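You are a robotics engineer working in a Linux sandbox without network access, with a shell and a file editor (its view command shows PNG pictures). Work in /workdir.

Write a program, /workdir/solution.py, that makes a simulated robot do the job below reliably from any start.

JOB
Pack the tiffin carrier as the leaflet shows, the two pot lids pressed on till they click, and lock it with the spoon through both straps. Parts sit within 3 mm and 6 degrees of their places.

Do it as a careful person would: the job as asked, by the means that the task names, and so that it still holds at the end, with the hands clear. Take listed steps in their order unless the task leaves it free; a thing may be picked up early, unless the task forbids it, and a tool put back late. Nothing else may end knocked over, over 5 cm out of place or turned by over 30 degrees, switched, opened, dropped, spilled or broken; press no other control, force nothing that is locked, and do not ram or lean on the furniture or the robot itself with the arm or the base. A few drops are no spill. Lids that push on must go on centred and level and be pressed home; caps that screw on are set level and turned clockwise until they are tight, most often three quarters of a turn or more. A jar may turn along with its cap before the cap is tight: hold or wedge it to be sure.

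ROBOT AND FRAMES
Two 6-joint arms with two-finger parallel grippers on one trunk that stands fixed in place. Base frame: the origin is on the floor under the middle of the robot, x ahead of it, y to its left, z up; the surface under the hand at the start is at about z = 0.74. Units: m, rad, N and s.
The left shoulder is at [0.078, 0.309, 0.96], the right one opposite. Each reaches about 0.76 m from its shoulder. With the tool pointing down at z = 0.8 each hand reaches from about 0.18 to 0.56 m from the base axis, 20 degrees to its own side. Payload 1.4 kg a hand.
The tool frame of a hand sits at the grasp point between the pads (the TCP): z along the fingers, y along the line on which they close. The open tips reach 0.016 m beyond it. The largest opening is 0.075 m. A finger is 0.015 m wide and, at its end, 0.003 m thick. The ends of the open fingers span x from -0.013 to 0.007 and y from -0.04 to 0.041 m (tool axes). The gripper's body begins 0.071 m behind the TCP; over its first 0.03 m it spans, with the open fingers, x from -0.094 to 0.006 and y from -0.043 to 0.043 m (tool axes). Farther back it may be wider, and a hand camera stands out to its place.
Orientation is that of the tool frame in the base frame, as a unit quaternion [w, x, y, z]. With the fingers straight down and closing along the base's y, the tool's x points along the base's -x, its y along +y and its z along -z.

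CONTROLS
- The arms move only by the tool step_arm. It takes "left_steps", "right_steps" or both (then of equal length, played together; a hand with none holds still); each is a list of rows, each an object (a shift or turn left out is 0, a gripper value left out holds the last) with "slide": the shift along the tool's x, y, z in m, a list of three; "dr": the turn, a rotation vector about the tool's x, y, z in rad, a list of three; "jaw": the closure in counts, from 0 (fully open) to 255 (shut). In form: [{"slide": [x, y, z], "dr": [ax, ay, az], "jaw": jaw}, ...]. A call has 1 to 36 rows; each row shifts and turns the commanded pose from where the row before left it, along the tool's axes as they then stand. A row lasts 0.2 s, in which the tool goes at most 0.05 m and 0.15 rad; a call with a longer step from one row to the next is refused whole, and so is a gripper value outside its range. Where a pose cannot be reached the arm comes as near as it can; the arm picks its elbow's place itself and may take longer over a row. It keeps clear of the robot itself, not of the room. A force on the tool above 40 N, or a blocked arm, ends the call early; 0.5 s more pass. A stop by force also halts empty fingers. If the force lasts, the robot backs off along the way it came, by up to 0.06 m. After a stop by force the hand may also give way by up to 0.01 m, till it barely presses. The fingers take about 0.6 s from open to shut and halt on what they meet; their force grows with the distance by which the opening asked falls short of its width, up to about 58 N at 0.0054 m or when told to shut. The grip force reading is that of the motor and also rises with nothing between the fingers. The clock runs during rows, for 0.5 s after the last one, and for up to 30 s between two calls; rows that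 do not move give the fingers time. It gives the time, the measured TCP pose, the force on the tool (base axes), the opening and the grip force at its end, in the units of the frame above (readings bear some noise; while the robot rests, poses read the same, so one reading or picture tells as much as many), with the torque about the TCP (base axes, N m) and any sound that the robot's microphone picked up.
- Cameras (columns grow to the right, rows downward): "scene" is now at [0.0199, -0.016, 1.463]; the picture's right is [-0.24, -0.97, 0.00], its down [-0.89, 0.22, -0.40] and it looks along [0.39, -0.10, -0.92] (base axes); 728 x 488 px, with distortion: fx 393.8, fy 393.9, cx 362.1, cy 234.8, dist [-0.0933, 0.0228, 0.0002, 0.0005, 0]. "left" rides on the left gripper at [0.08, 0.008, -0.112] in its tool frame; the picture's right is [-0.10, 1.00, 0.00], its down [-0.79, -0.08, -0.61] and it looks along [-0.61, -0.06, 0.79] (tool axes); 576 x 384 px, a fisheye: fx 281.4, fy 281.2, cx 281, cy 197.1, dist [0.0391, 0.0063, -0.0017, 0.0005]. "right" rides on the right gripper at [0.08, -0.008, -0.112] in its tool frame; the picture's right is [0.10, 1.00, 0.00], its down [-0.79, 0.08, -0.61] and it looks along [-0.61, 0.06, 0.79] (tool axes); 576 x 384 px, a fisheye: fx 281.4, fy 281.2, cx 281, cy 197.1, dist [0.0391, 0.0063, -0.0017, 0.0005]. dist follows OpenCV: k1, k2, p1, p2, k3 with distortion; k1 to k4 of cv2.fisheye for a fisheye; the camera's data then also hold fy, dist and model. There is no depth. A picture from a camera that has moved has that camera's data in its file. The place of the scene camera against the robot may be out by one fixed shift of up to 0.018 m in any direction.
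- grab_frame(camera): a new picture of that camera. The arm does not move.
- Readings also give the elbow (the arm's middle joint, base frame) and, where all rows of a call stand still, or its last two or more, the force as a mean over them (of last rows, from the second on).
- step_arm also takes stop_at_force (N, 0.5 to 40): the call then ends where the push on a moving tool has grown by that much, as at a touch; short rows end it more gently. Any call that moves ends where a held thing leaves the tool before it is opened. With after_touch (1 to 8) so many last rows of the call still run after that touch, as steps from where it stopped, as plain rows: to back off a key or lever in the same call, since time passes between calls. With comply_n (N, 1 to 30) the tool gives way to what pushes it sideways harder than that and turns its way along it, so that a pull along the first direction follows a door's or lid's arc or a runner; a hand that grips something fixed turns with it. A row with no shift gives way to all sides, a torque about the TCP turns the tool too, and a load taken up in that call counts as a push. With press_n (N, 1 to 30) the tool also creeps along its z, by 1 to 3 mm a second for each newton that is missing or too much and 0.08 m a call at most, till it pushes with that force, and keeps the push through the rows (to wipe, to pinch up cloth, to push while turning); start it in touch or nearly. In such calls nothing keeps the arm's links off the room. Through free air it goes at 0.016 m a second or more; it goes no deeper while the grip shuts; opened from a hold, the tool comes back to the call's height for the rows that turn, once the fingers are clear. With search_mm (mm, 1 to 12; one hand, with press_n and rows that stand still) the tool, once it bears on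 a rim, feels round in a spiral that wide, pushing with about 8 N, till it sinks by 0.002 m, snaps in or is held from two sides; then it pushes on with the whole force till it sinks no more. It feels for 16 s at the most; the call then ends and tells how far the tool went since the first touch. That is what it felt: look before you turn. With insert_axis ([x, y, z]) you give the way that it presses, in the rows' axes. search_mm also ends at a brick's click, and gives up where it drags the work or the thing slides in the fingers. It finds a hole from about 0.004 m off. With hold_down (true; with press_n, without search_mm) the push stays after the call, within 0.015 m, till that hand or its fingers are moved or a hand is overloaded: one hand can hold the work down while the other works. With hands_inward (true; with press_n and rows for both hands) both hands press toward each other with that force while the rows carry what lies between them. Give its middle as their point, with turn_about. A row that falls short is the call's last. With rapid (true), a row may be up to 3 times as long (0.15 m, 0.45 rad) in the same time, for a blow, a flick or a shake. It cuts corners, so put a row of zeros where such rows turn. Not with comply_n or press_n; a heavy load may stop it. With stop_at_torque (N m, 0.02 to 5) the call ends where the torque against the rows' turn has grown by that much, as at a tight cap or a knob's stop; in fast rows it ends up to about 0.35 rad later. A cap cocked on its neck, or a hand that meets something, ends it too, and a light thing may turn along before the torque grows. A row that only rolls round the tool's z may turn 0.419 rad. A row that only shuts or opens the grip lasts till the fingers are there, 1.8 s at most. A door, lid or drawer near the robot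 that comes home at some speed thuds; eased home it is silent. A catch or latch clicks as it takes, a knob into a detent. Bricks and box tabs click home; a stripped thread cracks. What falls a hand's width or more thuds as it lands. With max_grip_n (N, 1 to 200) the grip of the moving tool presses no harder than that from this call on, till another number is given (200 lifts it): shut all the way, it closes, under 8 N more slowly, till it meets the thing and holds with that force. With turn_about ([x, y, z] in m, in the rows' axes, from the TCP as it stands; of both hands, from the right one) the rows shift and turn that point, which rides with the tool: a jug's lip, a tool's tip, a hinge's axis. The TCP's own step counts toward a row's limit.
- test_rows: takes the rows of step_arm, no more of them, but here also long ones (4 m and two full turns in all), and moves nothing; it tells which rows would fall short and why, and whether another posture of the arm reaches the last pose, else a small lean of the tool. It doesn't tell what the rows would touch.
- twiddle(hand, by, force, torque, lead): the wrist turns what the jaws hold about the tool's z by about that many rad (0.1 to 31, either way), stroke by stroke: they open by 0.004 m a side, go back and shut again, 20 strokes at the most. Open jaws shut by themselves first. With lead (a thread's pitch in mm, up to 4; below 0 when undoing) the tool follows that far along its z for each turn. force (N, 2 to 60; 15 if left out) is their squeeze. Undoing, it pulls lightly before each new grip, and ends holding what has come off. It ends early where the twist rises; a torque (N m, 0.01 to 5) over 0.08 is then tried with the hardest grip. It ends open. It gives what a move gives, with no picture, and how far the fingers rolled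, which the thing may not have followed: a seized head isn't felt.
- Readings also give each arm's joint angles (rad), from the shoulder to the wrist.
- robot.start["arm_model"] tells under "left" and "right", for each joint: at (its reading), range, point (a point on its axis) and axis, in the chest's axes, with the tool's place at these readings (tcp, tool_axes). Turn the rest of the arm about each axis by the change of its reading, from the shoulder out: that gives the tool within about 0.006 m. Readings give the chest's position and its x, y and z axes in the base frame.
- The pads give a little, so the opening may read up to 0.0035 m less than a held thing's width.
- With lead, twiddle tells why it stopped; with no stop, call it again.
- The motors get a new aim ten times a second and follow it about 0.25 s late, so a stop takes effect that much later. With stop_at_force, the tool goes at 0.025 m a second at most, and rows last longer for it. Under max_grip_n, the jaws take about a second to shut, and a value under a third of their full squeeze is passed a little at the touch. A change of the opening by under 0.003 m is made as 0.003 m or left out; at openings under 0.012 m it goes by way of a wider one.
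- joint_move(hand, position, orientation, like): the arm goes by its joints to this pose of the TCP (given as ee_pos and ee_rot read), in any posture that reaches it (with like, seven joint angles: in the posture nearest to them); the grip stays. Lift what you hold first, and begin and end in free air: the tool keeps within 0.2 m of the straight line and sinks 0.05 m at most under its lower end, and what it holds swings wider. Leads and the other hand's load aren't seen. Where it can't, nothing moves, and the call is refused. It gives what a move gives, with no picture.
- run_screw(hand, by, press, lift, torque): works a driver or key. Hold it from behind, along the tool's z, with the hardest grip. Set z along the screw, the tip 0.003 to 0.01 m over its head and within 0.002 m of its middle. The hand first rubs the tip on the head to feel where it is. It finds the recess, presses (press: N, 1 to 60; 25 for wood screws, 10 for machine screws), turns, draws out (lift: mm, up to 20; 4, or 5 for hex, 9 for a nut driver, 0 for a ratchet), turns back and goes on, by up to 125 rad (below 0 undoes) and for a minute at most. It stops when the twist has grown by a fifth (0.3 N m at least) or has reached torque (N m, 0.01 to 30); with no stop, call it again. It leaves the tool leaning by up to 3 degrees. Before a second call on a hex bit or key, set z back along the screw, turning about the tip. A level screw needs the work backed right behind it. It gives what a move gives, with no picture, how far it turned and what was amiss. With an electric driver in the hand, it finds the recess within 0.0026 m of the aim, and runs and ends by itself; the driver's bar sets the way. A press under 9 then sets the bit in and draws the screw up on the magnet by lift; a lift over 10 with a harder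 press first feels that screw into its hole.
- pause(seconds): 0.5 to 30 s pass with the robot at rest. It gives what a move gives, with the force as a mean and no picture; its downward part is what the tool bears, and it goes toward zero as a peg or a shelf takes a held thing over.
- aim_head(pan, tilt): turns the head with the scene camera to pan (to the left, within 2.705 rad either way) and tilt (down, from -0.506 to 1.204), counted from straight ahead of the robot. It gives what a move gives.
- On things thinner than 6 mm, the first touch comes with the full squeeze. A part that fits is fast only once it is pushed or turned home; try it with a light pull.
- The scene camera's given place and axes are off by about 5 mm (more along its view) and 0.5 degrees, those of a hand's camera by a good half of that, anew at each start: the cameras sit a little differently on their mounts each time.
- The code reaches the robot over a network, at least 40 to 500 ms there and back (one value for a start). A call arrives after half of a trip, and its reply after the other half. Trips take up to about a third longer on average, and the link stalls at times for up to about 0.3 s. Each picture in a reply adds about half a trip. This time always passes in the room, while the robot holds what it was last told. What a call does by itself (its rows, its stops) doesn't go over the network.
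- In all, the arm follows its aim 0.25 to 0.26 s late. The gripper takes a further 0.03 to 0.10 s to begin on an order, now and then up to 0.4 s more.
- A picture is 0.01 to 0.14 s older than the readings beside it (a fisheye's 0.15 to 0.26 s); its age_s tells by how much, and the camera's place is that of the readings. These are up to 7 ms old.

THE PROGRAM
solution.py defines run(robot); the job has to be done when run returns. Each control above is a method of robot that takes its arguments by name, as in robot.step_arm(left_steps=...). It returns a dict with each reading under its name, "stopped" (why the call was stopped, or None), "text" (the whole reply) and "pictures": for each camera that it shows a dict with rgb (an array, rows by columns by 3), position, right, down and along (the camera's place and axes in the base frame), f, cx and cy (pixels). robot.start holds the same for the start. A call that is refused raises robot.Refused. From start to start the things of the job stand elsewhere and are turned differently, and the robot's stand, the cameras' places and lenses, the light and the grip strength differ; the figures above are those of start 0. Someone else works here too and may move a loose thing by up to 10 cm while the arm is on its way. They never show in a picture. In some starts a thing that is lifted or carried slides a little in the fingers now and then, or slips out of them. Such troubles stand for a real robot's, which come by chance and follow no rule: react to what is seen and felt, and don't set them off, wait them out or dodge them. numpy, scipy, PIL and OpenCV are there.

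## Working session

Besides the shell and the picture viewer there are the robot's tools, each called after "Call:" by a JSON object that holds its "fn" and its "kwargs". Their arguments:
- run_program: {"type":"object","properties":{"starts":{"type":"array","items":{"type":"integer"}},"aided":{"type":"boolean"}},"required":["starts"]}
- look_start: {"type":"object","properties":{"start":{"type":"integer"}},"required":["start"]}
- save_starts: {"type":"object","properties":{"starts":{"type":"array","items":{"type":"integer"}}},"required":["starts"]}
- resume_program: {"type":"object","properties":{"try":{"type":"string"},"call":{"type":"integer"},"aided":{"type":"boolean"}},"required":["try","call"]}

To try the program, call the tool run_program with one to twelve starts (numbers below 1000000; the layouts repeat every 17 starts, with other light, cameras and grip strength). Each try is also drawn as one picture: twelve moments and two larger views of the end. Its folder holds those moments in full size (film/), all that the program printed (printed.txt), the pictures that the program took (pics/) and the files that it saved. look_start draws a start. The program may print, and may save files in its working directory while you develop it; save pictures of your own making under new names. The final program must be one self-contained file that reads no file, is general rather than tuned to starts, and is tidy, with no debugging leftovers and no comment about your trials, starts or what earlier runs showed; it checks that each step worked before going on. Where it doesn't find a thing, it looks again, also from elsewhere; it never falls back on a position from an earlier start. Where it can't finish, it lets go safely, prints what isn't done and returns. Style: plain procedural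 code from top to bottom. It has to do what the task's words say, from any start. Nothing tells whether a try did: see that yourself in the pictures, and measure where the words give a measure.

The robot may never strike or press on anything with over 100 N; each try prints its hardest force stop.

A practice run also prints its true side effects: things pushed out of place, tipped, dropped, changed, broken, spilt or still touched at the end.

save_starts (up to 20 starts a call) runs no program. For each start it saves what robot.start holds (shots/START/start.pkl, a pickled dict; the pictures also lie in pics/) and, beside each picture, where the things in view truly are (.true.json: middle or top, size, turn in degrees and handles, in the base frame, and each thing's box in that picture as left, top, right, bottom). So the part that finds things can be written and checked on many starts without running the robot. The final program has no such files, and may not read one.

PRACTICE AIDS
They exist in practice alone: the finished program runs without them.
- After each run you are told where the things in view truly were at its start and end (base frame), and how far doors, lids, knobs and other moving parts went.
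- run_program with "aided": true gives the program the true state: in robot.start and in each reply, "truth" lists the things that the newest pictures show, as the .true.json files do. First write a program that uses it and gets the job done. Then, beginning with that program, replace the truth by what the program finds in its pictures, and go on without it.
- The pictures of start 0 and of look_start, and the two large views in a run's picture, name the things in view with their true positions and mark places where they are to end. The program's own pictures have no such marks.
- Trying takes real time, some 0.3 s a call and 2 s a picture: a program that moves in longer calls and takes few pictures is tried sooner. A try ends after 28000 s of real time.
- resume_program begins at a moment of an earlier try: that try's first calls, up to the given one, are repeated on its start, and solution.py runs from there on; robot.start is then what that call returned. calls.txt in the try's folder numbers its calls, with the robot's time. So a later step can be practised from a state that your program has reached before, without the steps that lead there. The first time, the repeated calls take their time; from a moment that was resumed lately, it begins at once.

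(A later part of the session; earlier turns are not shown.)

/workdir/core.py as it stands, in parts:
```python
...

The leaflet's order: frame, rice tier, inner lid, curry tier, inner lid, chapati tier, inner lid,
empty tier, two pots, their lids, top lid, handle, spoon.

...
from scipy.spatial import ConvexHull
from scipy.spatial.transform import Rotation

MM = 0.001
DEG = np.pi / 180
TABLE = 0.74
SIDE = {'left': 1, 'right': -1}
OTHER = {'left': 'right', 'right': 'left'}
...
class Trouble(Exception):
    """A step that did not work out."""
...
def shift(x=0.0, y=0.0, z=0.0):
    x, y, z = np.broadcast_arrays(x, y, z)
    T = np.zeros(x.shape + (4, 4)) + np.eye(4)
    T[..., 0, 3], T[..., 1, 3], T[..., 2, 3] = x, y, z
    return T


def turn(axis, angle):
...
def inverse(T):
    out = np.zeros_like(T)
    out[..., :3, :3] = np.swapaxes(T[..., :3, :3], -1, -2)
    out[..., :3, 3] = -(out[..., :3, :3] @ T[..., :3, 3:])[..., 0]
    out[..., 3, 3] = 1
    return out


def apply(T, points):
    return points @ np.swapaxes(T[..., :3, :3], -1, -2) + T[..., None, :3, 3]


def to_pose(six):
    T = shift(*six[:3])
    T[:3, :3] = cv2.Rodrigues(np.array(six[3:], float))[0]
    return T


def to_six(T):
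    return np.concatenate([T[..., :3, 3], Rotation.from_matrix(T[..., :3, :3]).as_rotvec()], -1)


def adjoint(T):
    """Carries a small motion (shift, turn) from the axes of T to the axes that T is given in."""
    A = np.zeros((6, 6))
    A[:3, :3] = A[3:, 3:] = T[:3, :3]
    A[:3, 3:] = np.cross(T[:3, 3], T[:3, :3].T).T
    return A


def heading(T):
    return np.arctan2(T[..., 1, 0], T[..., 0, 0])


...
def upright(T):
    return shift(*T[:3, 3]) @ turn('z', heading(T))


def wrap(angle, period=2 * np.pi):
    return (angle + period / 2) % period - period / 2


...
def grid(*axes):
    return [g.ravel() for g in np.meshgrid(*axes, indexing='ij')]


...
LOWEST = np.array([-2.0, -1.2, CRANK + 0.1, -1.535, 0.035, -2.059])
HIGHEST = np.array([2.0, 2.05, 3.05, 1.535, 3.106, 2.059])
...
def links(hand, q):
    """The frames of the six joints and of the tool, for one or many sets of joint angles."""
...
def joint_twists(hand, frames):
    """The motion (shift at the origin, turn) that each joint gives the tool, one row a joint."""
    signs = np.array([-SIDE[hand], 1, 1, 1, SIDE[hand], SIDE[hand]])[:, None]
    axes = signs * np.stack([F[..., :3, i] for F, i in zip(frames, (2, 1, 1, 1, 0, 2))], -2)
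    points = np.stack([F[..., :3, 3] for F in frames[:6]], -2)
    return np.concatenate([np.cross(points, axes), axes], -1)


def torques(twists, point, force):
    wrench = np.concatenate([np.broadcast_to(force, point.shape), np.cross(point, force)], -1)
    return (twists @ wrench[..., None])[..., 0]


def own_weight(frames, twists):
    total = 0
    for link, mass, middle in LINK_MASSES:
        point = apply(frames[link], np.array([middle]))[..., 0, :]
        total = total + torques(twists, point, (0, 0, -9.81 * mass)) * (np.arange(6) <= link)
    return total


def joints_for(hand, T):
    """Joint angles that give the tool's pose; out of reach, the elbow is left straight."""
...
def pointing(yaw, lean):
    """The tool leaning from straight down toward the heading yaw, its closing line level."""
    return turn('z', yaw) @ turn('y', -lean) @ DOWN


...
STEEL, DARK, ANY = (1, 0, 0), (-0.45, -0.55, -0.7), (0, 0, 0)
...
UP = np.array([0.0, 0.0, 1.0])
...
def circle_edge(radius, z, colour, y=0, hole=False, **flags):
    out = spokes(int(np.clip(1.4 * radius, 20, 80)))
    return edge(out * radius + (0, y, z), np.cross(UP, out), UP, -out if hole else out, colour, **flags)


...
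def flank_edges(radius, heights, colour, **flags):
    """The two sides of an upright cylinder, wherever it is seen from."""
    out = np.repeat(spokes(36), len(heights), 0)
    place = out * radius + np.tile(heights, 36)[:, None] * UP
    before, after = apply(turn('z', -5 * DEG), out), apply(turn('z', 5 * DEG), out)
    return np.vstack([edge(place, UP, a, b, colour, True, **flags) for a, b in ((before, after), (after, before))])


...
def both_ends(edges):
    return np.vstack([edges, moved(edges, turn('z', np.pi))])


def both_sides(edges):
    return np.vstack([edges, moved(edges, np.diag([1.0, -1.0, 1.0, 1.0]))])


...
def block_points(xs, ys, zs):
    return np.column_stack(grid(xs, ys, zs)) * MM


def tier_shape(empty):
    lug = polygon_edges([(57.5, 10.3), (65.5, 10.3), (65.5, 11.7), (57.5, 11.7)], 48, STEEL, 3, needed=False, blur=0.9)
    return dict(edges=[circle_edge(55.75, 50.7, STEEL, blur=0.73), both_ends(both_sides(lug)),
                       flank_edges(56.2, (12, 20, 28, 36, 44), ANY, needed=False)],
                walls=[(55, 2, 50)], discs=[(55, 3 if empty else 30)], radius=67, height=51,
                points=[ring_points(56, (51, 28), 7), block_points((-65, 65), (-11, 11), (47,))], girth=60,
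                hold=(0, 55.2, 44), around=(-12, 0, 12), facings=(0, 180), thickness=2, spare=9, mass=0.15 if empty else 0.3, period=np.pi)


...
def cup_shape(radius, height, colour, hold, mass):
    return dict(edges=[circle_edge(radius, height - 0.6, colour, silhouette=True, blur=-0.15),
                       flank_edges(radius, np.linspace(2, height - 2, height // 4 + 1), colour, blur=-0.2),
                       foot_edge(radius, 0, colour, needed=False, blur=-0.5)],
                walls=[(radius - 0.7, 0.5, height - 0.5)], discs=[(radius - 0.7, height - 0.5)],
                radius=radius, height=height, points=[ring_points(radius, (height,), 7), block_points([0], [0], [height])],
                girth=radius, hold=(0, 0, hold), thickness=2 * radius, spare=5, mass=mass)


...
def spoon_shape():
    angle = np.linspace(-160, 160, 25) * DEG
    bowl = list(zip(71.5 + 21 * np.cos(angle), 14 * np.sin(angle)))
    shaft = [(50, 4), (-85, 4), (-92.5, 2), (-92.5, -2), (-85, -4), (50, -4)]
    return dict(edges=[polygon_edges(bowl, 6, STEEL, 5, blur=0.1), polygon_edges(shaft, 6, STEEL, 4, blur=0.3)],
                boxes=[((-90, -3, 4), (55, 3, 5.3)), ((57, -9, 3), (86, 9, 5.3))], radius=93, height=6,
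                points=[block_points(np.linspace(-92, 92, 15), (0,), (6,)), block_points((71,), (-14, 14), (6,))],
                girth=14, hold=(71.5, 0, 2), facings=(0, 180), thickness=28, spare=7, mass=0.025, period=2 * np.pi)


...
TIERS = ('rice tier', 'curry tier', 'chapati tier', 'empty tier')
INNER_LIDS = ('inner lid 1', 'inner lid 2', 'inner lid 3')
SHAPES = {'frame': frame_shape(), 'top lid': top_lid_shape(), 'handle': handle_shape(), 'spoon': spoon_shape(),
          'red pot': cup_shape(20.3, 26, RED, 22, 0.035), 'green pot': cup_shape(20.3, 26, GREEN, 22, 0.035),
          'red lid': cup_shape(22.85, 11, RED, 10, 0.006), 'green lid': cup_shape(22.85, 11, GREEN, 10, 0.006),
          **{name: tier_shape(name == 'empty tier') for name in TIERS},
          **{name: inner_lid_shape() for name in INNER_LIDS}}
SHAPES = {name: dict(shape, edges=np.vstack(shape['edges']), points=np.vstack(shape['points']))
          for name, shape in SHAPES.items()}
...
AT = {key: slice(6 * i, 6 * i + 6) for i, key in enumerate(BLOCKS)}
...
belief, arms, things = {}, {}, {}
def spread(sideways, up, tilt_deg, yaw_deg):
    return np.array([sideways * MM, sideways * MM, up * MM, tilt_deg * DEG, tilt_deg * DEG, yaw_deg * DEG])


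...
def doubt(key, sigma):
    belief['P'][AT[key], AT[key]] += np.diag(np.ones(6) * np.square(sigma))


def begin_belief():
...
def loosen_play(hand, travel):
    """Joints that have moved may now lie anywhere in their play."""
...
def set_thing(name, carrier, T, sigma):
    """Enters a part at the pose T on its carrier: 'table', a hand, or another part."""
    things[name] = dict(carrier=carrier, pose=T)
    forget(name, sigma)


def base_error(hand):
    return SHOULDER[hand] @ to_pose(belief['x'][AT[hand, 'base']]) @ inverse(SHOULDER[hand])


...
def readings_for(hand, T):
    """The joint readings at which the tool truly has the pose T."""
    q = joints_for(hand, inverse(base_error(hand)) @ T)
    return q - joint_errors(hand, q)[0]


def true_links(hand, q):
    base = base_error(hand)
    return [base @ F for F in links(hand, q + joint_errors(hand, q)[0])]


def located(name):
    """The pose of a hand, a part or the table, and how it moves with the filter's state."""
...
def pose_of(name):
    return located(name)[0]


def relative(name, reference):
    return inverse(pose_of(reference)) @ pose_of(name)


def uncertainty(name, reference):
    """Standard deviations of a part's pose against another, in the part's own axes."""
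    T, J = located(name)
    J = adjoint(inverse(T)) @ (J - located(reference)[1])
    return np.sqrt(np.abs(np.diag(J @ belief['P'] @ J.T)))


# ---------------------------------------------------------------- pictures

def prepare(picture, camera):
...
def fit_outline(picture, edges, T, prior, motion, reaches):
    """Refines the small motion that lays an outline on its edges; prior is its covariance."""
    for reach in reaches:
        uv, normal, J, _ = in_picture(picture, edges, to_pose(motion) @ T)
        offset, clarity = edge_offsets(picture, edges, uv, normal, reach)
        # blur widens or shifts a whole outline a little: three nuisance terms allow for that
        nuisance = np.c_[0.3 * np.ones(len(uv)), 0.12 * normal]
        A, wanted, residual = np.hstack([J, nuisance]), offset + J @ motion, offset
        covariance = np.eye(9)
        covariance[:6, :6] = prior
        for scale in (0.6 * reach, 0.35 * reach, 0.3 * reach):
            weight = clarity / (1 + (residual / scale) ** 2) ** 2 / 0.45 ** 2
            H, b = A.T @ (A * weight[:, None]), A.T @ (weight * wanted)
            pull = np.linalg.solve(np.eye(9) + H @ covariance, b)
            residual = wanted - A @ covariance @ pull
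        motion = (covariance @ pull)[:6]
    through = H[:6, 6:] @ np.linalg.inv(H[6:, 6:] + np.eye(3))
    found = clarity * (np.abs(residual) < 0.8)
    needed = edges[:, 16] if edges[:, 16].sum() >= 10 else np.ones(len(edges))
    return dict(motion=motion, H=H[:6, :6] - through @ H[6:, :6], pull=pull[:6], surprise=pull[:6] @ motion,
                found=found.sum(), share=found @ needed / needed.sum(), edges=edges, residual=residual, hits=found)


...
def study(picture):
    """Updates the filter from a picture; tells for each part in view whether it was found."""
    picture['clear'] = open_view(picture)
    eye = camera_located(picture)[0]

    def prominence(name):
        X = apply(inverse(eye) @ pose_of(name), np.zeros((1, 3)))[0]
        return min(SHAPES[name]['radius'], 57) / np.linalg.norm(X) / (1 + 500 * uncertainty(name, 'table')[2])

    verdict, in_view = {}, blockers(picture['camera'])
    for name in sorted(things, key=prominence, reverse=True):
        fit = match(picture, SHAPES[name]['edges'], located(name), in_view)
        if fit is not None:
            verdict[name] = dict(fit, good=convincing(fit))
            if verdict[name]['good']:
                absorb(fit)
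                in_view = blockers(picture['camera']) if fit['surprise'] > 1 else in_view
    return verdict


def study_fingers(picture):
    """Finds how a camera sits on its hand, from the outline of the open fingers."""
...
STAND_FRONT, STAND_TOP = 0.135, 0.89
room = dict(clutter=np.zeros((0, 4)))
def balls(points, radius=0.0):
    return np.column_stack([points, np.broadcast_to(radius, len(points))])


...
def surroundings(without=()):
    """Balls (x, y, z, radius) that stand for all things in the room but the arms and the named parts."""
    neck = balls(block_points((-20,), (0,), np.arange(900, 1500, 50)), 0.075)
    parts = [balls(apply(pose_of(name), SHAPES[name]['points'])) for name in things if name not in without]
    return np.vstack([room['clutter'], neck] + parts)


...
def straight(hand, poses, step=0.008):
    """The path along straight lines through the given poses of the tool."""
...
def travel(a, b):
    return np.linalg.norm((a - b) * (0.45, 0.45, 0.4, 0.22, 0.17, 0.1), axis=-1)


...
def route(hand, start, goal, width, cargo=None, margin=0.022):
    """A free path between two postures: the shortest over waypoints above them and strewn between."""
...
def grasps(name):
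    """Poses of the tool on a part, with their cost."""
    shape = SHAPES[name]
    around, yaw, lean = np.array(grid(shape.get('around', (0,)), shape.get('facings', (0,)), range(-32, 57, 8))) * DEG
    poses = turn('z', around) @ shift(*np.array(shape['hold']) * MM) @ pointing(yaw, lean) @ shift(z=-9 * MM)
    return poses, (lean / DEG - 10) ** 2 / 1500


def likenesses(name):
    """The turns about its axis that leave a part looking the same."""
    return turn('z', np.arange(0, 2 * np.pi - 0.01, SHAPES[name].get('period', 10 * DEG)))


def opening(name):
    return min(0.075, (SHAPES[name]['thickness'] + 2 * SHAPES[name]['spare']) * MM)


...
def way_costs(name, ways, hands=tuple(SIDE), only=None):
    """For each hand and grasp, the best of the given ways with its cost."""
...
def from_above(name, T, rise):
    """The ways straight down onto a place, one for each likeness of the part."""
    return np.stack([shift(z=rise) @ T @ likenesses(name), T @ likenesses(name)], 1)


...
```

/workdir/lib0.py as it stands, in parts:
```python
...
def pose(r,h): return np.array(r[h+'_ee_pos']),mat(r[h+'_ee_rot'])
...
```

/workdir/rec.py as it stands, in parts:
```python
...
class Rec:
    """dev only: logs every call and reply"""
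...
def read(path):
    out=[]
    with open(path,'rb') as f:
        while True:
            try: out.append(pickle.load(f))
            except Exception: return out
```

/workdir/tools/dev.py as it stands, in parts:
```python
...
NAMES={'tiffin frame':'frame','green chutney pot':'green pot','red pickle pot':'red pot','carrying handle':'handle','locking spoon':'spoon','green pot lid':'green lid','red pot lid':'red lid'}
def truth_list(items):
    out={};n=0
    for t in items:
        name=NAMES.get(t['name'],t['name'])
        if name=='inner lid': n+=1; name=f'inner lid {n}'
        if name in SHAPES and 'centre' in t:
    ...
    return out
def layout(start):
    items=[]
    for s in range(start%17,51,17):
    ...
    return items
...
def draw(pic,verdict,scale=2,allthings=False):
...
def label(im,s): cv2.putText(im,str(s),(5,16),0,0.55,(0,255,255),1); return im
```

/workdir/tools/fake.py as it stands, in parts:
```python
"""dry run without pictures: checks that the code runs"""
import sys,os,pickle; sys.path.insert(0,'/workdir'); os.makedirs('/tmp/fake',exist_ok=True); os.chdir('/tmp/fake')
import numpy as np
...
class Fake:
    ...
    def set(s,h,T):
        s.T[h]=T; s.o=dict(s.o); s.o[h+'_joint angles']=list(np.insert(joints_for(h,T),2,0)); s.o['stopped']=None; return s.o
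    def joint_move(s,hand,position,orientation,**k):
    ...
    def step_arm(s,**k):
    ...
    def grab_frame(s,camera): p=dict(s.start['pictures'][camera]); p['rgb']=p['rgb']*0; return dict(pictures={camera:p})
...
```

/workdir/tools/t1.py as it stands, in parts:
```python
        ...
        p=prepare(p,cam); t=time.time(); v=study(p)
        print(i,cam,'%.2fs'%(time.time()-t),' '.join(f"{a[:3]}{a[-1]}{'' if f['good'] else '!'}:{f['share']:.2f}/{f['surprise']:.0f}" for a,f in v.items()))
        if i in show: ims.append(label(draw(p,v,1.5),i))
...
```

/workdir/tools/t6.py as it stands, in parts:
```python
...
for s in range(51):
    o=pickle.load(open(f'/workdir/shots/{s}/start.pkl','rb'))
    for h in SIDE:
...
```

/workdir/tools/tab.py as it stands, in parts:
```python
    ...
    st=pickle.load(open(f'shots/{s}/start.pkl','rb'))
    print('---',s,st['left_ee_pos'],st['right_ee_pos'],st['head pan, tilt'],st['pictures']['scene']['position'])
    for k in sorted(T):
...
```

```bash
cd /workdir && cp solution.py tools/exp_servo.py && cat > src/p5_move.py <<'E'
# ---------------------------------------------------------------- moving the arms
# A joint trails its aim by its friction and gives way to loads; the aims sent make up for both.

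STIFFNESS = np.array([80, 80, 80, 10, 10, 10])
FRICTION = np.array([4, 4, 4, 6, 6, 5]) * 1e-3
JITTER = np.array([2.2, 3, 3, 2.5, 2.2, 2.2]) * 1e-3
PARKED = {hand: joints_for(hand, shift(0.1, 0.56 * side, 1.06) @ pointing(1.35 * side, 0.3)) for hand, side in SIDE.items()}
SUBSETS = np.array(list(itertools.product((0, 1), repeat=6)))


def read_arms(reply):
    """Takes the joints' readings, made finer by the reading of the tool's position."""
    for hand, arm in arms.items():
        q = np.delete(reply[hand + '_joint angles'], 2)
        frames = links(hand, q)
        tool = frames[6][:3, 3]
        J = adjoint(shift(*-tool))[:3] @ joint_twists(hand, frames).T
        q = q + J.T @ np.linalg.solve(J @ J.T + 0.01 * np.eye(3), reply[hand + '_ee_pos'] - tool)
        loosen_play(hand, q - arm.get('q', q))
        arm.update(q=q, width=reply[hand + '_gripper_width'])


def begin_arms(robot):
    for hand in SIDE:
        arms[hand] = dict(load=np.zeros(3), load_at=np.zeros(3), bias=np.zeros(6), gap=0.075)
    read_arms(robot.start)
    for hand in SIDE:
        take_aim(robot, hand)


def take_aim(robot, hand):
    """Sets the arm's aim to where it stands, so that the aim is known."""
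    arm = arms[hand]
    aim = aims_for(hand, arm['q'], np.zeros(6), arm['load'])
    T = links(hand, aim)[6]
    arm.update(aim=aim, way=np.zeros(6))
    read_arms(robot.joint_move(hand=hand, position=T[:3, 3].tolist(),
                               orientation=np.roll(Rotation.from_matrix(T[:3, :3]).as_quat(), 1).tolist()))


def aims_for(hand, q, way, load):
    """The aims at which joints that move the given way (1, -1 or 0) come to rest at q under a load."""
    arm, frames = arms[hand], links(hand, q)
    twists = joint_twists(hand, frames)
    borne = torques(twists, apply(frames[6], arm['load_at'][None])[..., 0, :], load)
    friction = FRICTION + 0.09 * np.abs(borne + own_weight(frames, twists)) / STIFFNESS
    return np.clip(q + arm['bias'] + way * friction - borne / STIFFNESS, LOWEST + 0.002, HIGHEST - 0.002)


def paced(path, speed):
    """A path as rows of 0.2 s that speed up and slow down smoothly."""
    along = np.r_[0, np.cumsum(np.maximum(travel(path[1:], path[:-1]), 0.2 * np.abs(np.diff(path, axis=0)).max(1)))]
    count = int(along[-1] / (0.2 * speed) + 0.7) + 1
    pace = np.minimum(np.minimum(np.arange(1, count + 3), np.arange(count + 2, 0, -1)), 3) if count > 1 else np.ones(1)
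    marks = along[-1] * np.cumsum(pace) / pace.sum()
    return np.column_stack([np.interp(marks, along, joint) for joint in path.T])


def rows_to(hand, aims):
    """The rows that lead from the present aim through the given ones."""
    rows, T = [], links(hand, arms[hand]['aim'])[6]
    for goal in links(hand, aims)[6]:
        step = to_six(inverse(T) @ goal)
        for left in range(int(max(np.linalg.norm(step[:3]) / 0.048, np.linalg.norm(step[3:]) / 0.145)) + 1, 0, -1):
            step = to_six(inverse(T) @ goal) / left
            rows.append(dict(slide=step[:3].tolist(), dr=step[3:].tolist()))
            T = T @ to_pose(step)
    arms[hand]['aim'] = aims[-1]
    return rows + [{}, {}]


def send(robot, hand, rows, **options):
    """Plays rows and notes any click; a stop by force ends the step."""
    for first in range(0, len(rows), 36):
        reply = robot.step_arm(**{hand + '_steps': rows[first:first + 36]}, **options)
        read_arms(reply)
        arms[hand]['clicked'] = arms[hand].get('clicked') or 'click' in reply['text']
        if reply['stopped']:
            take_aim(robot, hand)
            raise Trouble(f'the {hand} hand was stopped: {reply["stopped"]}')
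    return reply


def learn_bias(hand, wanted, moved):
    """Joints that fell short of where they were sent, or went beyond it, will do much the same next time."""
    arm = arms[hand]
    arm['bias'] = 0.92 * arm['bias'] + 0.55 * moved * np.clip(wanted - arm['q'], -0.008, 0.008)


def jaw_for(gap):
    return int(np.clip(round(255 - gap / 0.075 * 247), 0, 255)) if gap < 0.075 else 0


def drive(robot, hand, path, speed=0.2, load=None, gap=None):
    """Follows a path, while the load borne and the fingers' opening go over to new values."""
    arm, free = arms[hand], load is None
    goals = paced(np.vstack([arm['q'], path]), speed)
    load = arm['load'] if free else np.array(load, float)
    if len(goals) < 4 and np.linalg.norm(load - arm['load']) > 1:
        goals = np.vstack([goals, goals[[-1, -1, -1]]])
    loads = arm['load'] + np.linspace(0, 1, len(goals) + 1)[1:, None] * (load - arm['load'])
    ways, last = [np.zeros(6)], arm['q']
    for q in goals:
        moving = np.abs(q - last) > 0.0012
        ways.append(np.where(moving, np.sign(q - last), ways[-1]))
        last = np.where(moving, q, last)
    rows = rows_to(hand, aims_for(hand, goals, np.array(ways[1:]), loads))
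    if gap is not None and gap != arm['gap']:
        rows[0] = dict(rows[0], jaw=jaw_for(gap))
        arm['gap'] = gap
    arm.update(load=load, wanted=goals[-1])
    send(robot, hand, rows)
    learn_bias(hand, goals[-1], free * 0.6 * np.abs(ways[-1]))


def nudge(robot, hand, step):
    """A small step of some joints; the others get their aims set so that they stay where they are."""
    arm = arms[hand]
    wanted = arm['wanted'] = arm['q'] + step
    aim = aims_for(hand, wanted, np.sign(step), arm['load'])
    send(robot, hand, rows_to(hand, aim[None]))
    learn_bias(hand, wanted, np.abs(np.sign(step)))


def best_step(hand, nose, goal, tolerance):
    """The joint step that best brings a pose on the hand to a goal; every joint moved adds its jitter."""
    frames = true_links(hand, arms[hand]['q'])
    miss = to_six(inverse(goal) @ frames[6] @ nose) / tolerance
    J = adjoint(inverse(goal)) @ joint_twists(hand, frames).T / tolerance[:, None] * SUBSETS[:, None]
    steps = np.linalg.solve(np.swapaxes(J, 1, 2) @ J + 100 * np.eye(6), (-miss @ J)[..., None])
    costs = ((miss + (J @ steps)[..., 0]) ** 2).sum(1) + 0.5 * ((J * JITTER) ** 2).sum((1, 2))
    return steps[np.argmin(costs), :, 0] * (np.abs(miss).max() > 1)


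def settle(robot, hand, nose, goal, tolerance, tries=4):
    """Nudges until the readings put a pose on the hand at its goal; tells whether it was there already."""
    for count in range(tries):
        step = best_step(hand, nose, goal, tolerance)
        if not step.any():
            return count == 0
        nudge(robot, hand, step)
    return False


def fingers(robot, hand, gap, **options):
    arms[hand]['gap'] = gap
    send(robot, hand, [dict(jaw=jaw_for(gap)), {}, {}], **options)


def cargo_of(hand):
    return next(((name, relative(name, hand)) for name in things if things[name]['carrier'] == hand), None)


def go(robot, hand, goal, gap=None):
    """Takes a free way to a posture."""
    arm, cargo = arms[hand], cargo_of(hand)
    path = route(hand, arm['q'], goal, max(arm['width'], gap or 0), cargo)
    drive(robot, hand, path, 0.12 if cargo else 0.2, gap=gap)


def slide(robot, hand, poses, speed=0.06, load=None):
    """Goes straight through the given poses of the tool."""
    drive(robot, hand, straight(hand, [pose_of(hand), *poses])[1:], speed, load)


def park(robot, hand):
    if travel(arms[hand]['q'], PARKED[hand]) > 0.03:
        go(robot, hand, PARKED[hand], 0.075)


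def picture_of(robot, camera):
    return prepare(robot.grab_frame(camera=camera)['pictures'][camera], camera)


def look(robot, camera):
    for name, thing in things.items():
        if thing['carrier'] in SIDE:
            doubt(name, spread(0.5, 0.5, 0.5, 0.5))
    return study(picture_of(robot, camera))


E
cat > src/p7_work.py <<'E'
# ---------------------------------------------------------------- the parts' ways into the carrier
# A stop on a part's way: the thing it is reckoned from, the place on that (mm), and the sideways
# tolerance (mm). The last stop is where the part is to stay.

def stop(reference, z, tolerance, x=0, y=0):
    return dict(reference=reference, pose=shift(x * MM, y * MM, z * MM), tolerance=tolerance)


def tier_way(below):
    z = 3.5 if below == 'frame' else 46
    return [stop('frame', 235, 1.3), stop('frame', 199, 1.3), stop(below, z + 9, 0.7), stop(below, z, 0.7)]


def inner_lid_way(tier):
    return [stop('frame', 238, 3), stop(tier, 55, 0.7), stop(tier, 27.8, 0.7)]


def pot_way(y):
    return [stop('empty tier', 60, 2, y=y), stop('empty tier', 20, 0.7, y=y), stop('empty tier', 5, 0.7, y=y)]


def pot_lid_way(pot):
    return [stop(pot, 55, 2), stop(pot, 29, 0.6), stop(pot, 17, 0.6)]


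WAYS = {'rice tier': tier_way('frame'), 'inner lid 1': inner_lid_way('rice tier'),
        'curry tier': tier_way('rice tier'), 'inner lid 2': inner_lid_way('curry tier'),
        'chapati tier': tier_way('curry tier'), 'inner lid 3': inner_lid_way('chapati tier'),
        'empty tier': tier_way('chapati tier'), 'red pot': pot_way(25.3), 'green pot': pot_way(-25.3),
        'red lid': pot_lid_way('red pot'), 'green lid': pot_lid_way('green pot'),
        'top lid': [stop('frame', 235, 1.5), stop('empty tier', 54, 0.7), stop('empty tier', 44.5, 0.7)],
        'handle': [stop('frame', 231, 0.6), stop('frame', 207, 0.7)],
        'spoon': [stop('frame', 209, 1, x=170), stop('frame', 208, 1, x=135), stop('frame', 208, 1, x=50), stop('frame', 208, 1, x=14)]}
RISE = 0.045


def table_way(T, name):
    """The way down onto a spot of the table."""
    return [dict(reference='table', pose=shift(z=rise) @ T, tolerance=4) for rise in (RISE, 0)]


def poses_of(way):
    return np.array([pose_of(at['reference']) @ at['pose'] for at in way])


def like(name, T, near):
    """The likeness of a part's pose T whose heading is closest to that of the pose near."""
    angle = heading(inverse(T) @ near)
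    return T @ turn('z', angle - wrap(angle, SHAPES[name]['period']) if 'period' in SHAPES[name] else angle)


def miss_at(name, at):
    """How far a part is off a stop: its shift and turn in the stop's axes."""
    T, goal = pose_of(name), poses_of([at])[0]
    return to_six(inverse(goal) @ T @ inverse(like(name, goal, T)) @ goal) if False else to_six(
        inverse(goal) @ T @ inverse(inverse(goal) @ like(name, goal, T)))


# ---------------------------------------------------------------- choosing hand and grasp

def pick_costs(name, T, only=None):
    return way_costs(name, from_above(name, T, RISE), only=only)


def put_costs(name, way, only=None):
    return way_costs(name, poses_of(way)[None] @ likenesses(name)[:, None], only=only)


def best_pair(picks, puts):
    """The cheapest grasp that serves at both ends: cost, hand, grasp's number, first and last pose."""
    pairs = [(picks[key][0] + puts[key][0], *key, picks[key][1][-1], puts[key][1][-1]) for key in picks if key in puts]
    return min(pairs, key=lambda pair: pair[0], default=(np.inf,))


def free_spots(name, near, count):
    """Places on the table with room for a part, the nearest to a point first."""
    spots = np.column_stack(grid(np.arange(0.2, 0.6, 0.01), np.arange(-0.5, 0.4, 0.01)))
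    others = surroundings((name,))
    gap = (cdist(spots, others[:, :2]) - others[:, 3]).min(1)
    gap = np.minimum(gap, spots[:, 0] - STAND_FRONT) - SHAPES[name]['radius'] * MM
    costs = np.where(gap > 0.012, np.linalg.norm(spots - near, axis=1) + 2 * np.maximum(0, 0.035 - gap), np.inf)
    chosen = []
    while len(chosen) < count and costs.min() < np.inf:
        chosen.append(spots[np.argmin(costs)])
        costs[np.linalg.norm(spots - chosen[-1], axis=1) < 0.05] = np.inf
    return chosen


def plan(name, way):
    """The next leg for a part: straight along its way or, where no grasp serves, to a spot between."""
    picks, puts = pick_costs(name, pose_of(name)), put_costs(name, way)
    direct = best_pair(picks, puts)
    best = (direct[0], direct, way)
    least = 1.5 + sum(min((cost for cost, _ in ends.values()), default=np.inf) for ends in (picks, puts))
    period = SHAPES[name].get('period')
    for spot in free_spots(name, (0.36, 0), 8):
        for yaw in np.arange(0, period - 0.01, np.pi / 6) if period else [0]:
            if best[0] > least + 0.7:
                T = shift(*spot) @ turn('z', yaw)
                costs = pick_costs(name, pose_of('table') @ T, {*picks, *puts})
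                first = best_pair(picks, costs)
                best = min(best, (1.2 + first[0] + best_pair(costs, puts)[0], first, table_way(T, name)), key=lambda b: b[0])
    if best[0] == np.inf:
        raise Trouble(f'no hand can take the {name} to its place')
    return best[1][1:], best[2]


# ---------------------------------------------------------------- picking up and putting down

def weight_of(name):
    return (0, 0, -9.81 * SHAPES[name]['mass'])


def align(robot, hand, nose, goal, tolerance, rounds=4):
    """Looks and nudges in turn till a pose on the hand is at its goal; both are given as functions."""
    for _ in range(rounds):
        if settle(robot, hand, nose(), goal(), tolerance):
            return
        look(robot, hand)


def pick(robot, hand, name, grasp):
    """Takes a part by a grasp (the tool's pose on the part) and lifts it."""
    shape, tips = SHAPES[name], shift(z=9 * MM)
    park(robot, OTHER[hand])
    go(robot, hand, readings_for(hand, shift(z=RISE) @ pose_of(name) @ grasp), opening(name))
    look(robot, hand)
    for rise, tolerance in ((0.022, spread(2.5, 4, 2, 2)), (0, spread(1.5, 1.3, 1.5, 1.5))):
        slide(robot, hand, [shift(z=rise) @ pose_of(name) @ grasp])
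        look(robot, hand)
        align(robot, hand, lambda: tips @ inverse(grasp @ tips) @ shift(*(grasp @ tips)[:3, 3]),
              lambda: shift(z=rise) @ pose_of(name) @ shift(*(grasp @ tips)[:3, 3]), tolerance, 2)
    fingers(robot, hand, 0, max_grip_n=shape.get('grip', 200))
    set_thing(name, hand, relative(name, hand), spread(2, 1.5, 1.5, 2))
    arms[hand]['load_at'] = apply(relative(name, hand), UP[None] * 0.3 * shape['height'] * MM)[0]
    look(robot, hand)
    slide(robot, hand, [shift(z=0.008) @ pose_of(hand)], load=weight_of(name))
    slide(robot, hand, [shift(z=RISE) @ pose_of(hand)])
    doubt(name, spread(1.5, 1.5, 2, 1.5))
    look(robot, hand)


def tool_for(hand, name, T):
    """The tool's pose that brings the part in the hand to the pose T."""
    return T @ inverse(relative(name, hand))


def look_inside(robot, hand, name, way):
    """A look while a part may be touching the carrier and shifting it."""
    if way[-1]['reference'] != 'table':
        doubt('frame', spread(0.6, 0.1, 0.2, 0.6))
    return look(robot, hand)


def put(robot, hand, name, way, last):
    """Takes the part in the hand along its way and lets go; last is the likeness in which it ends."""
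    shape, nose = SHAPES[name], shift(SHAPES[name].get('nose', 0) * MM)
    go(robot, hand, readings_for(hand, tool_for(hand, name, like(name, poses_of(way)[0], last))))
    for at in way[:-1]:
        def goal():
            return like(name, poses_of([at])[0], pose_of(name))
        if at is not way[0]:
            slide(robot, hand, [tool_for(hand, name, goal())])
        look_inside(robot, hand, name, way)
        note('arrive', name, at)
        align(robot, hand, lambda: relative(name, hand) @ nose, lambda: goal() @ nose,
              spread(at['tolerance'], 1.5, 0.9, 0.8 if 'period' in shape else 20))
        note('aligned', name, at)
    at = way[-1]
    checkpoint(robot, name + ' hover')
    seat(robot, hand, name, way)
    checkpoint(robot, name + ' seated')
    let_go(robot, hand, name, way)


def seat(robot, hand, name, way):
    at = way[-1]
    goal = like(name, poses_of([at])[0], pose_of(name))
    slide(robot, hand, [tool_for(hand, name, goal)], 0.03, weight_of(name))
    look_inside(robot, hand, name, way)
    note('down', name, at)
    if name == 'spoon' or at['reference'] == 'table':
        return
    for radius in (0, 1.5, 2.5):
        goal = like(name, poses_of([at])[0], pose_of(name))
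        circle = [goal @ shift(radius * MM * np.cos(a), radius * MM * np.sin(a)) for a in np.arange(0, 12.6, 0.7)] if radius else []
        slide(robot, hand, [tool_for(hand, name, T) for T in circle + [goal]], 0.015, (0, 0, 1.5))
        look_inside(robot, hand, name, way)
        note('rubbed', name, at)
        if miss_at(name, at)[2] < 2 * MM or 'pot' in at['reference']:
            break
    if 'pot' in at['reference']:
        arms[hand]['clicked'] = False
        for force in (6, 12, 18, 24, 30):
            drive(robot, hand, arms[hand]['q'][None], 0.02, (0, 0, force))
            look_inside(robot, hand, name, way)
            note(f'press {force}', name, at)
            if arms[hand]['clicked']:
                break
        drive(robot, hand, arms[hand]['q'][None], 0.02, (0, 0, 0))


def let_go(robot, hand, name, way):
    at = way[-1]
    drive(robot, hand, arms[hand]['q'][None], load=(0, 0, 0))
    fingers(robot, hand, opening(name))
    T = relative(name, at['reference'])
    set_thing(name, at['reference'], like(name, T, at['pose']), spread(1.5, 1.5, 1.2, 1.5))
    rise = max(RISE, poses_of(way)[0, 2, 3] - poses_of(way)[-1, 2, 3] + 0.005)
    for up in (0.03, rise - 0.03):
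        slide(robot, hand, [shift(z=up) @ pose_of(hand)], 0.08)
        look_inside(robot, hand, name, way)
        note('left', name, at)
    for flat in ('frame', name):
        if things[flat]['carrier'] == 'table':
            lay_flat(flat)


def bring(robot, name, way):
    """Takes a part along a way, by way of the table where it has to change grasps."""
    leg = None
    while leg is not way:
        (hand, number, first, last), leg = plan(name, way)
        grasp = grasps(name)[0][number]
        print('=====', name, hand, number, to_six(grasp) * (1e3, 1e3, 1e3, 57, 57, 57), 'direct' if leg is way else leg[-1]['pose'][:2, 3])
        turned = inverse(pose_of(name)) @ first
        set_turned(name, turned)
        pick(robot, hand, name, grasp)
        print('  in hand', to_six(grasp @ relative(name, hand)) * (1e3, 1e3, 1e3, 57, 57, 57))
        put(robot, hand, name, leg, last)
        checkpoint(robot, name + (' done' if leg is way else ' between'))
E
python - <<'E'
import re
p='/workdir/src/p3_filter.py'; s=open(p).read()
s=s.replace('''def base_error(hand):''','''def set_turned(name, T):
    """Gives a part new axes, at the pose T in its old ones."""
    at, back = AT[name], adjoint(inverse(T))
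    things[name]['pose'] = things[name]['pose'] @ to_pose(belief['x'][at]) @ T
    belief['x'][at] = 0
    belief['P'][at, :] = back @ belief['P'][at, :]
    belief['P'][:, at] = belief['P'][:, at] @ back.T
    for thing in things.values():
        if thing['carrier'] == name:
            thing['pose'] = inverse(T) @ thing['pose']


def base_error(hand):''')
s=s.replace('''# ---------------------------------------------------------------- pictures
''','''def lay_flat(name):
    """Tells the filter that a part stands level on the table."""
    T, J = located(name)
    J = (adjoint(inverse(T)) @ J)[2:5]
    level = shift(z=TABLE + SHAPES[name].get('raised', 0) * MM - T[2, 3]) @ upright(T)
    gain = belief['P'] @ J.T @ np.linalg.inv(J @ belief['P'] @ J.T + np.diag(spread(0, 0.2, 0.1, 0)[2:5] ** 2))
    belief['x'] += gain @ to_six(inverse(T) @ level)[2:5]
    belief['P'] -= gain @ J @ belief['P']


# ---------------------------------------------------------------- pictures
''')
s=s.replace("    for name in sorted(things, key=prominence, reverse=True):\n","    for name in sorted((name for name in things if not things[name].get('covered')), key=prominence, reverse=True):\n")
open(p,'w').write(s)
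p='/workdir/src/p1_math.py'; s=open(p).read()
s=s.replace("from scipy.spatial.transform","from scipy.spatial.distance import cdist\nfrom scipy.spatial.transform")
open(p,'w').write(s)
p='/workdir/src/p2_models.py'; s=open(p).read()
s=s.replace('''    return dict(edges=[circle_edge(55.75, 50.7, STEEL, blur=0.73), both_ends(both_sides(lug)),
                       flank_edges(56.2, (12, 20, 28, 36, 44), ANY, needed=False)],''','''    seats = [circle_edge(23.3, 16, STEEL, y, needed=False, blur=0.73) for y in (-25.3, 25.3) if empty and False]
    return dict(edges=[circle_edge(55.75, 50.7, STEEL, blur=0.73), both_ends(both_sides(lug)),
                       flank_edges(56.2, (12, 20, 28, 36, 44), ANY, needed=False)] + seats,''')
s=s.replace("thickness=2 * radius, spare=5, mass=mass)","thickness=2 * radius, spare=5, mass=mass, grip=22)")
s=s.replace("mass=0.025, period=2 * np.pi)","mass=0.025, period=2 * np.pi,\n                raised=13, nose=-90)")
open(p,'w').write(s)
p='/workdir/src/p7_work.py'; s=open(p).read()
s=s.replace('''    return to_six(inverse(goal) @ T @ inverse(like(name, goal, T)) @ goal) if False else to_six(
        inverse(goal) @ T @ inverse(inverse(goal) @ like(name, goal, T)))''','''    return to_six(inverse(goal) @ like(name, T, goal))''')
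s=s.replace("pose=shift(z=rise) @ T, tolerance=4)","pose=shift(z=rise + SHAPES[name].get('raised', 0) * MM) @ T, tolerance=4)")
s+='''

def note(*a):
    pass


def checkpoint(*a):
    pass
'''
open(p,'w').write(s)
E
cat > devrun.py <<'E'
"""dev only: logging, overlays, truth initialisation, checkpoints"""
import sys,os,time,pickle,glob,json,traceback
sys.path.insert(0,'/workdir'); sys.path.insert(0,'/workdir/tools')
os.environ['OMP_NUM_THREADS']='1'; os.environ['OPENBLAS_NUM_THREADS']='1'
import numpy as np, cv2
cv2.setNumThreads(1)
import core as C
from core import *
from dev import draw,label,layout,truth_list,NAMES
from rec import Rec
np.set_printoptions(precision=1,suppress=True,linewidth=200)
U=np.r_[[1e3]*3,[1/DEG]*3]
N={'pic':0}
def fm(v,d=1): return '['+' '.join(f'{x:.{d}f}' for x in v)+']'
def hook(robot,overlay=True,first=0):
    R=Rec(robot); R.n=first; st=C.study; sd=C.send
    os.makedirs('ov',exist_ok=True)
    def study(p,*a,**k):
        v=st(p,*a,**k); N['pic']+=1
        print(f"   p[{R.n}] {p['camera']}",' '.join(f"{a[:3]}{a[-1]}{'' if f['good'] else '!'}:{f['share']:.2f}/{f['surprise']:.0f}" for a,f in v.items() if not f['good'] or f['surprise']>8 or things[a]['carrier']!='table' or a=='frame'),flush=True)
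        if overlay: cv2.imwrite(f"ov/{R.n:04d}{p['camera'][0]}.jpg",label(draw(p,v,1.5),f"{p['camera']} call {R.n}"),[cv2.IMWRITE_JPEG_QUALITY,85])
        return v
    def send(robot,hand,rows,**k):
        r=sd(robot,hand,rows,**k); a=arms[hand]
        txt=r['text']; snd=[l for l in txt.split('\n') if 'sound' in l.lower() or 'hear' in l.lower() or 'short' in l.lower() or 'click' in l.lower()]
        print(f"   m[{R.n}] t={r['t']:.0f} {hand[0]} rows {len(rows)} miss {fm((a['q']-a.get('wanted',a['q']))*1e3,0)} bias {fm(a['bias']*1e3,0)} w {a['width']*1e3:.1f} F {fm(r[hand+'_force'])}",*snd,flush=True)
        return r
    def note(tag,name,at):
        print(f"  {tag}[{R.n}] {name} @{at['reference'][:5]} {at['pose'][0,3]*1e3:.0f},{at['pose'][2,3]*1e3:.0f}: {fm(miss_at(name,at)*U)} +-{fm(uncertainty(name,at['reference'])[:5]*U[:5])}",flush=True)
    def checkpoint(robot,name): save(R,name.replace(' ','_'))
    C.study=study; C.send=send; C.note=note; C.checkpoint=checkpoint
    return R
def which_layout(robot):
    p=np.array(robot.start['right_ee_pos']+robot.start['left_ee_pos'])
    return int(np.argmin([np.abs(p-np.array(o['right_ee_pos']+o['left_ee_pos'])).sum() for o in (pickle.load(open(f'/workdir/shots/{s}/start.pkl','rb')) for s in range(17))]))
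def save(R,name):
    pickle.dump((belief,arms,things,room),open(f'ck_{R.n}.pkl','wb')); print(f' == checkpoint {name} at call {R.n}')
def load(path):
    for d,s in zip((belief,arms,things,room),pickle.load(open(path,'rb'))): d.clear(); d.update(s)
def six(T): return to_six(T)*U
def truth_init(lay):
    items=layout(lay)
    for n,T in truth_list(items).items(): set_thing(n,'table',T,spread(1,0.2,0.1,1 if 'period' in SHAPES[n] else 0.01))
    F=pose_of('frame')
    if np.sin(heading(F)+0.5)>0: set_turned('frame',turn('z',np.pi))
    cl=[]
    for t in items:
        if NAMES.get(t['name'],t['name']) in SHAPES or t['name'] in ('inner lid','tiffin leaflet','spoon rest') or 'centre' not in t or t['centre'][1]>0.8: continue
        s=np.array(t['size'])/2
        P=np.column_stack(grid(*[np.linspace(-a,a,int(2*a/0.02)+2) for a in s])); cl.append(apply(shift(*t['centre'])@turn('z',t['yaw']*DEG),P))
    far=max(0.63,max(pose_of(n)[0,3]+0.07 for n in things if -0.42<pose_of(n)[1,3]<0.0))
    cl.append(block_points((far*1e3,),np.arange(-430,0,20),np.arange(740,1010,20)))
    room['clutter']=balls(np.vstack(cl),0.005)
def first_survey(robot,start):
    for h,s in SIDE.items():
        p=prepare(start['pictures'][h],h); study_fingers(p); C.study(p)
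    for h,s in SIDE.items():
        for y,yaw in ((0.12,-0.7),(0.33,0.3)):
            go(robot,h,readings_for(h,shift(0.3,y*s,1.03)@pointing(yaw*s,0.25))); p=picture_of(robot,h); study_fingers(p); C.study(p)
        park(robot,h)
E
cat > solution.py <<'E'
import sys
sys.path.insert(0,'/workdir')
from devrun import *
def run(robot):
    lay=which_layout(robot); print('layout',lay); start=robot.start; robot=hook(robot)
    begin_belief(); begin_arms(robot); truth_init(lay); first_survey(robot,start)
    save(robot,'survey')
    try:
        for name,way in WAYS.items():
            bring(robot,name,way)
            if name in TIERS[1:]:
                i=TIERS.index(name); things[TIERS[i-1]]['covered']=things[INNER_LIDS[i-1]]['covered']=True
            if name=='top lid':
                for n in ('empty tier','red pot','green pot','red lid','green lid'): things[n]['covered']=True
        for h in SIDE: park(robot,h)
        C.look(robot,'scene')
    except Exception: traceback.print_exc(file=sys.stdout)
E
python -c "
import json;print(json.load(open('/workdir/shots/0/pics/000_scene.true.json'))['things'][0])"
sh build.sh; time OMP_NUM_THREADS=1 python tools/fake.py 0 | grep -v '^   [mp]\[' | grep -v 'checkpoint' | grep -v 'arrive\|aligned\|left\|rubbed' | head -60
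```

```text
{'name': 'tiffin frame', 'centre': [0.441, -0.11, 0.854], 'size': [0.124, 0.124, 0.228], 'yaw': -86.0, 'tilt': 0, 'foot_top_z': [0.74, 0.968], 'box': [313, 102, 389, 211]}
layout 0
  in hand [-161.4 -400.4 -178.5   42.2   79.8   72.2]
Traceback (most recent call last):
  File "/workdir/solution.py", line 10, in run
    bring(robot,name,way)
    ~~~~~^^^^^^^^^^^^^^^^
  File "/workdir/core.py", line 1410, in bring
    put(robot, hand, name, leg, last)
    ~~~^^^^^^^^^^^^^^^^^^^^^^^^^^^^^^
  File "/workdir/core.py", line 1338, in put
    go(robot, hand, readings_for(hand, tool_for(hand, name, like(name, poses_of(way)[0], last))))
    ~~^^^^^^^^^^^^^^^^^^^^^^^^^^^^^^^^^^^^^^^^^^^^^^^^^^^^^^^^^^^^^^^^^^^^^^^^^^^^^^^^^^^^^^^^^^^
  File "/workdir/core.py", line 1157, in go
    path = route(hand, arm['q'], goal, max(arm['width'], gap or 0), cargo)
  File "/workdir/core.py", line 938, in route
    raise Trouble(f'no free way for the {hand} hand')
real	0m15.910s
user	0m15.608s
sys	0m0.201s
```

```bash
cd /workdir && sed -i "s/s.o\['stopped'\]=None; return s.o/s.o['stopped']=None; s.o[h+'_ee_pos']=list(T[:3,3]); return s.o/" tools/fake.py && time OMP_NUM_THREADS=1 python tools/fake.py 0 | grep -v '^   [mp]\[' | grep -v 'checkpoint' | grep -v '^  \(arrive\|aligned\|left\|rubbed\|press\)' | head -60
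```

```text
layout 0
===== rice tier left 69 [ -5.8  55.2  50.9 163.6  17.2 -59.6] direct
  in hand [ 2.7  0.4  4.7 -0.1  0.4  0.6]
  down[112] rice tier @frame 0,4: [8.7 5.9 5.6 1.2 -2.0 -0.2] +-[10.4 12.0 13.0 3.6 3.7]
===== inner lid 1 right 6 [ -2.5   0.   20.7   0.  163.2   0. ] direct
  in hand [-0.9 -1.2  0.6 -0.2  0.2 -0.1]
  down[197] inner lid 1 @rice  0,28: [1.4 -2.2 -5.2 -0.4 -0.7 0.0] +-[5.5 6.3 4.4 3.4 3.4]
===== curry tier left 45 [   5.8   55.2   50.9 -168.3    0.    61.2] direct
  in hand [-0.4 -5.1  6.9 -1.7  0.1  0.5]
  down[308] curry tier @rice  0,46: [7.2 6.5 5.2 1.3 -1.8 -0.6] +-[9.4 11.7 12.7 3.7 3.8]
===== inner lid 2 right 10 [ -6.7   0.   18.    0.  131.3   0. ] direct
  in hand [ 0.5 -0.9  0.3  0.   0.  -0.5]
  down[384] inner lid 2 @curry 0,28: [-0.0 2.2 -1.5 0.9 0.3 0.0] +-[6.7 7.4 4.9 3.7 3.6]
===== chapati tier right 31 [ -3.7  55.2  52.2   0.  155.2   0. ] direct
  in hand [-1.6  0.3  5.7 -0.4 -0.1 -0.4]
  down[491] chapati tier @curry 0,46: [-3.3 6.6 6.9 1.9 0.3 0.4] +-[6.6 7.2 4.4 3.8 3.8]
===== inner lid 3 right 6 [ -2.5   0.   20.7   0.  163.2   0. ] direct
  in hand [-1.3  0.7 -1.2  0.6  0.7  0.3]
  down[557] inner lid 3 @chapa 0,28: [0.4 -3.5 -6.0 -1.0 0.1 -0.0] +-[6.6 7.3 4.8 3.8 3.7]
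===== empty tier left 69 [ -5.8  55.2  50.9 163.6  17.2 -59.6] direct
  in hand [ 2.1  0.9  0.4  1.1 -0.2 -0.3]
  down[667] empty tier @chapa 0,46: [7.7 2.8 19.7 2.1 -2.6 -0.7] +-[9.9 12.6 13.1 4.1 4.2]
===== red pot left 8 [ -4.8   0.   29.6   0.  147.2   0. ] [0.4 0. ]
  in hand [-1.1  0.4 -1.2 -0.   0.2  0.5]
  down[706] red pot @table 360,0: [-3.3 -0.2 -4.9 -0.1 0.6 -0.0] +-[8.9 9.0 9.0 3.1 3.0]
===== red pot right 9 [ -5.8   0.   28.9   0.  139.3   0. ] direct
  in hand [ 7.  -0.2  8.   0.7 -2.8 -0.4]
  down[783] red pot @empty 0,5: [1.1 1.9 -5.1 0.2 -0.3 -0.0] +-[7.9 7.9 5.1 4.0 4.1]
===== green pot left 4 [  0.    0.   31.    0.  179.1   0. ] [0.4 0. ]
  in hand [-0.1  0.3  5.2  0.1 -0.5 -0.4]
  down[847] green pot @table 360,0: [-3.6 4.1 -6.7 0.9 0.5 0.0] +-[8.3 7.9 8.0 3.1 3.1]
===== green pot right 5 [ -1.3   0.   30.9   0.  171.1   0. ] direct
  in hand [ 1.2  0.8  7.2  0.9 -1.1 -0.5]
  down[932] green pot @empty 0,5: [1.7 0.7 -6.9 -0.2 -0.9 0.0] +-[7.6 8.7 5.4 4.0 4.0]
===== red lid right 10 [ -6.7   0.   16.    0.  131.3   0. ] direct
  in hand [ 1.7 -1.8  4.3 -1.1 -0.3 -0.4]
  down[1013] red lid @red p 0,17: [-1.5 0.3 0.3 0.6 0.2 0.0] +-[8.7 8.6 5.6 4.3 4.3]
===== green lid right 6 [ -2.5   0.   18.7   0.  163.2   0. ] direct
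  in hand [ 5.5 -1.3  5.4 -1.  -1.8 -0.4]
  down[1109] green lid @green 0,17: [2.6 -4.0 -6.6 -0.8 -0.7 0.0] +-[8.1 9.8 5.4 4.3 4.2]
===== top lid right 7 [ -3.7   0.   26.7   0.  155.2   0. ] direct
  in hand [ 0.6 -0.3  1.2 -0.   0.3  0.4]
  down[1198] top lid @empty 0,44: [-3.5 0.1 6.7 1.1 0.7 0.0] +-[9.0 9.1 5.1 4.1 4.0]
===== handle right 0 [   4.8    0.    44.6   -0.  -147.2   -0. ] direct
  in hand [-0.7  0.9  5.6  0.1 -0.6 -0.8]
  down[1262] handle @frame 0,207: [0.0 -1.0 -6.5 -0.7 -0.1 0.1] +-[7.0 6.9 3.5 3.0 2.9]
===== spoon right 6 [ 69.    0.   10.7   0.  163.2   0. ] direct
  in hand [ 2.   2.9  1.9 -0.  -0.4 -0.3]
  down[1362] spoon @frame 14,208: [-0.8 0.5 -2.0 -0.2 -0.7 -0.0] +-[7.3 7.3 3.7 3.3 3.3]
real	1m1.982s
user	1m1.062s
sys	0m0.924s
```

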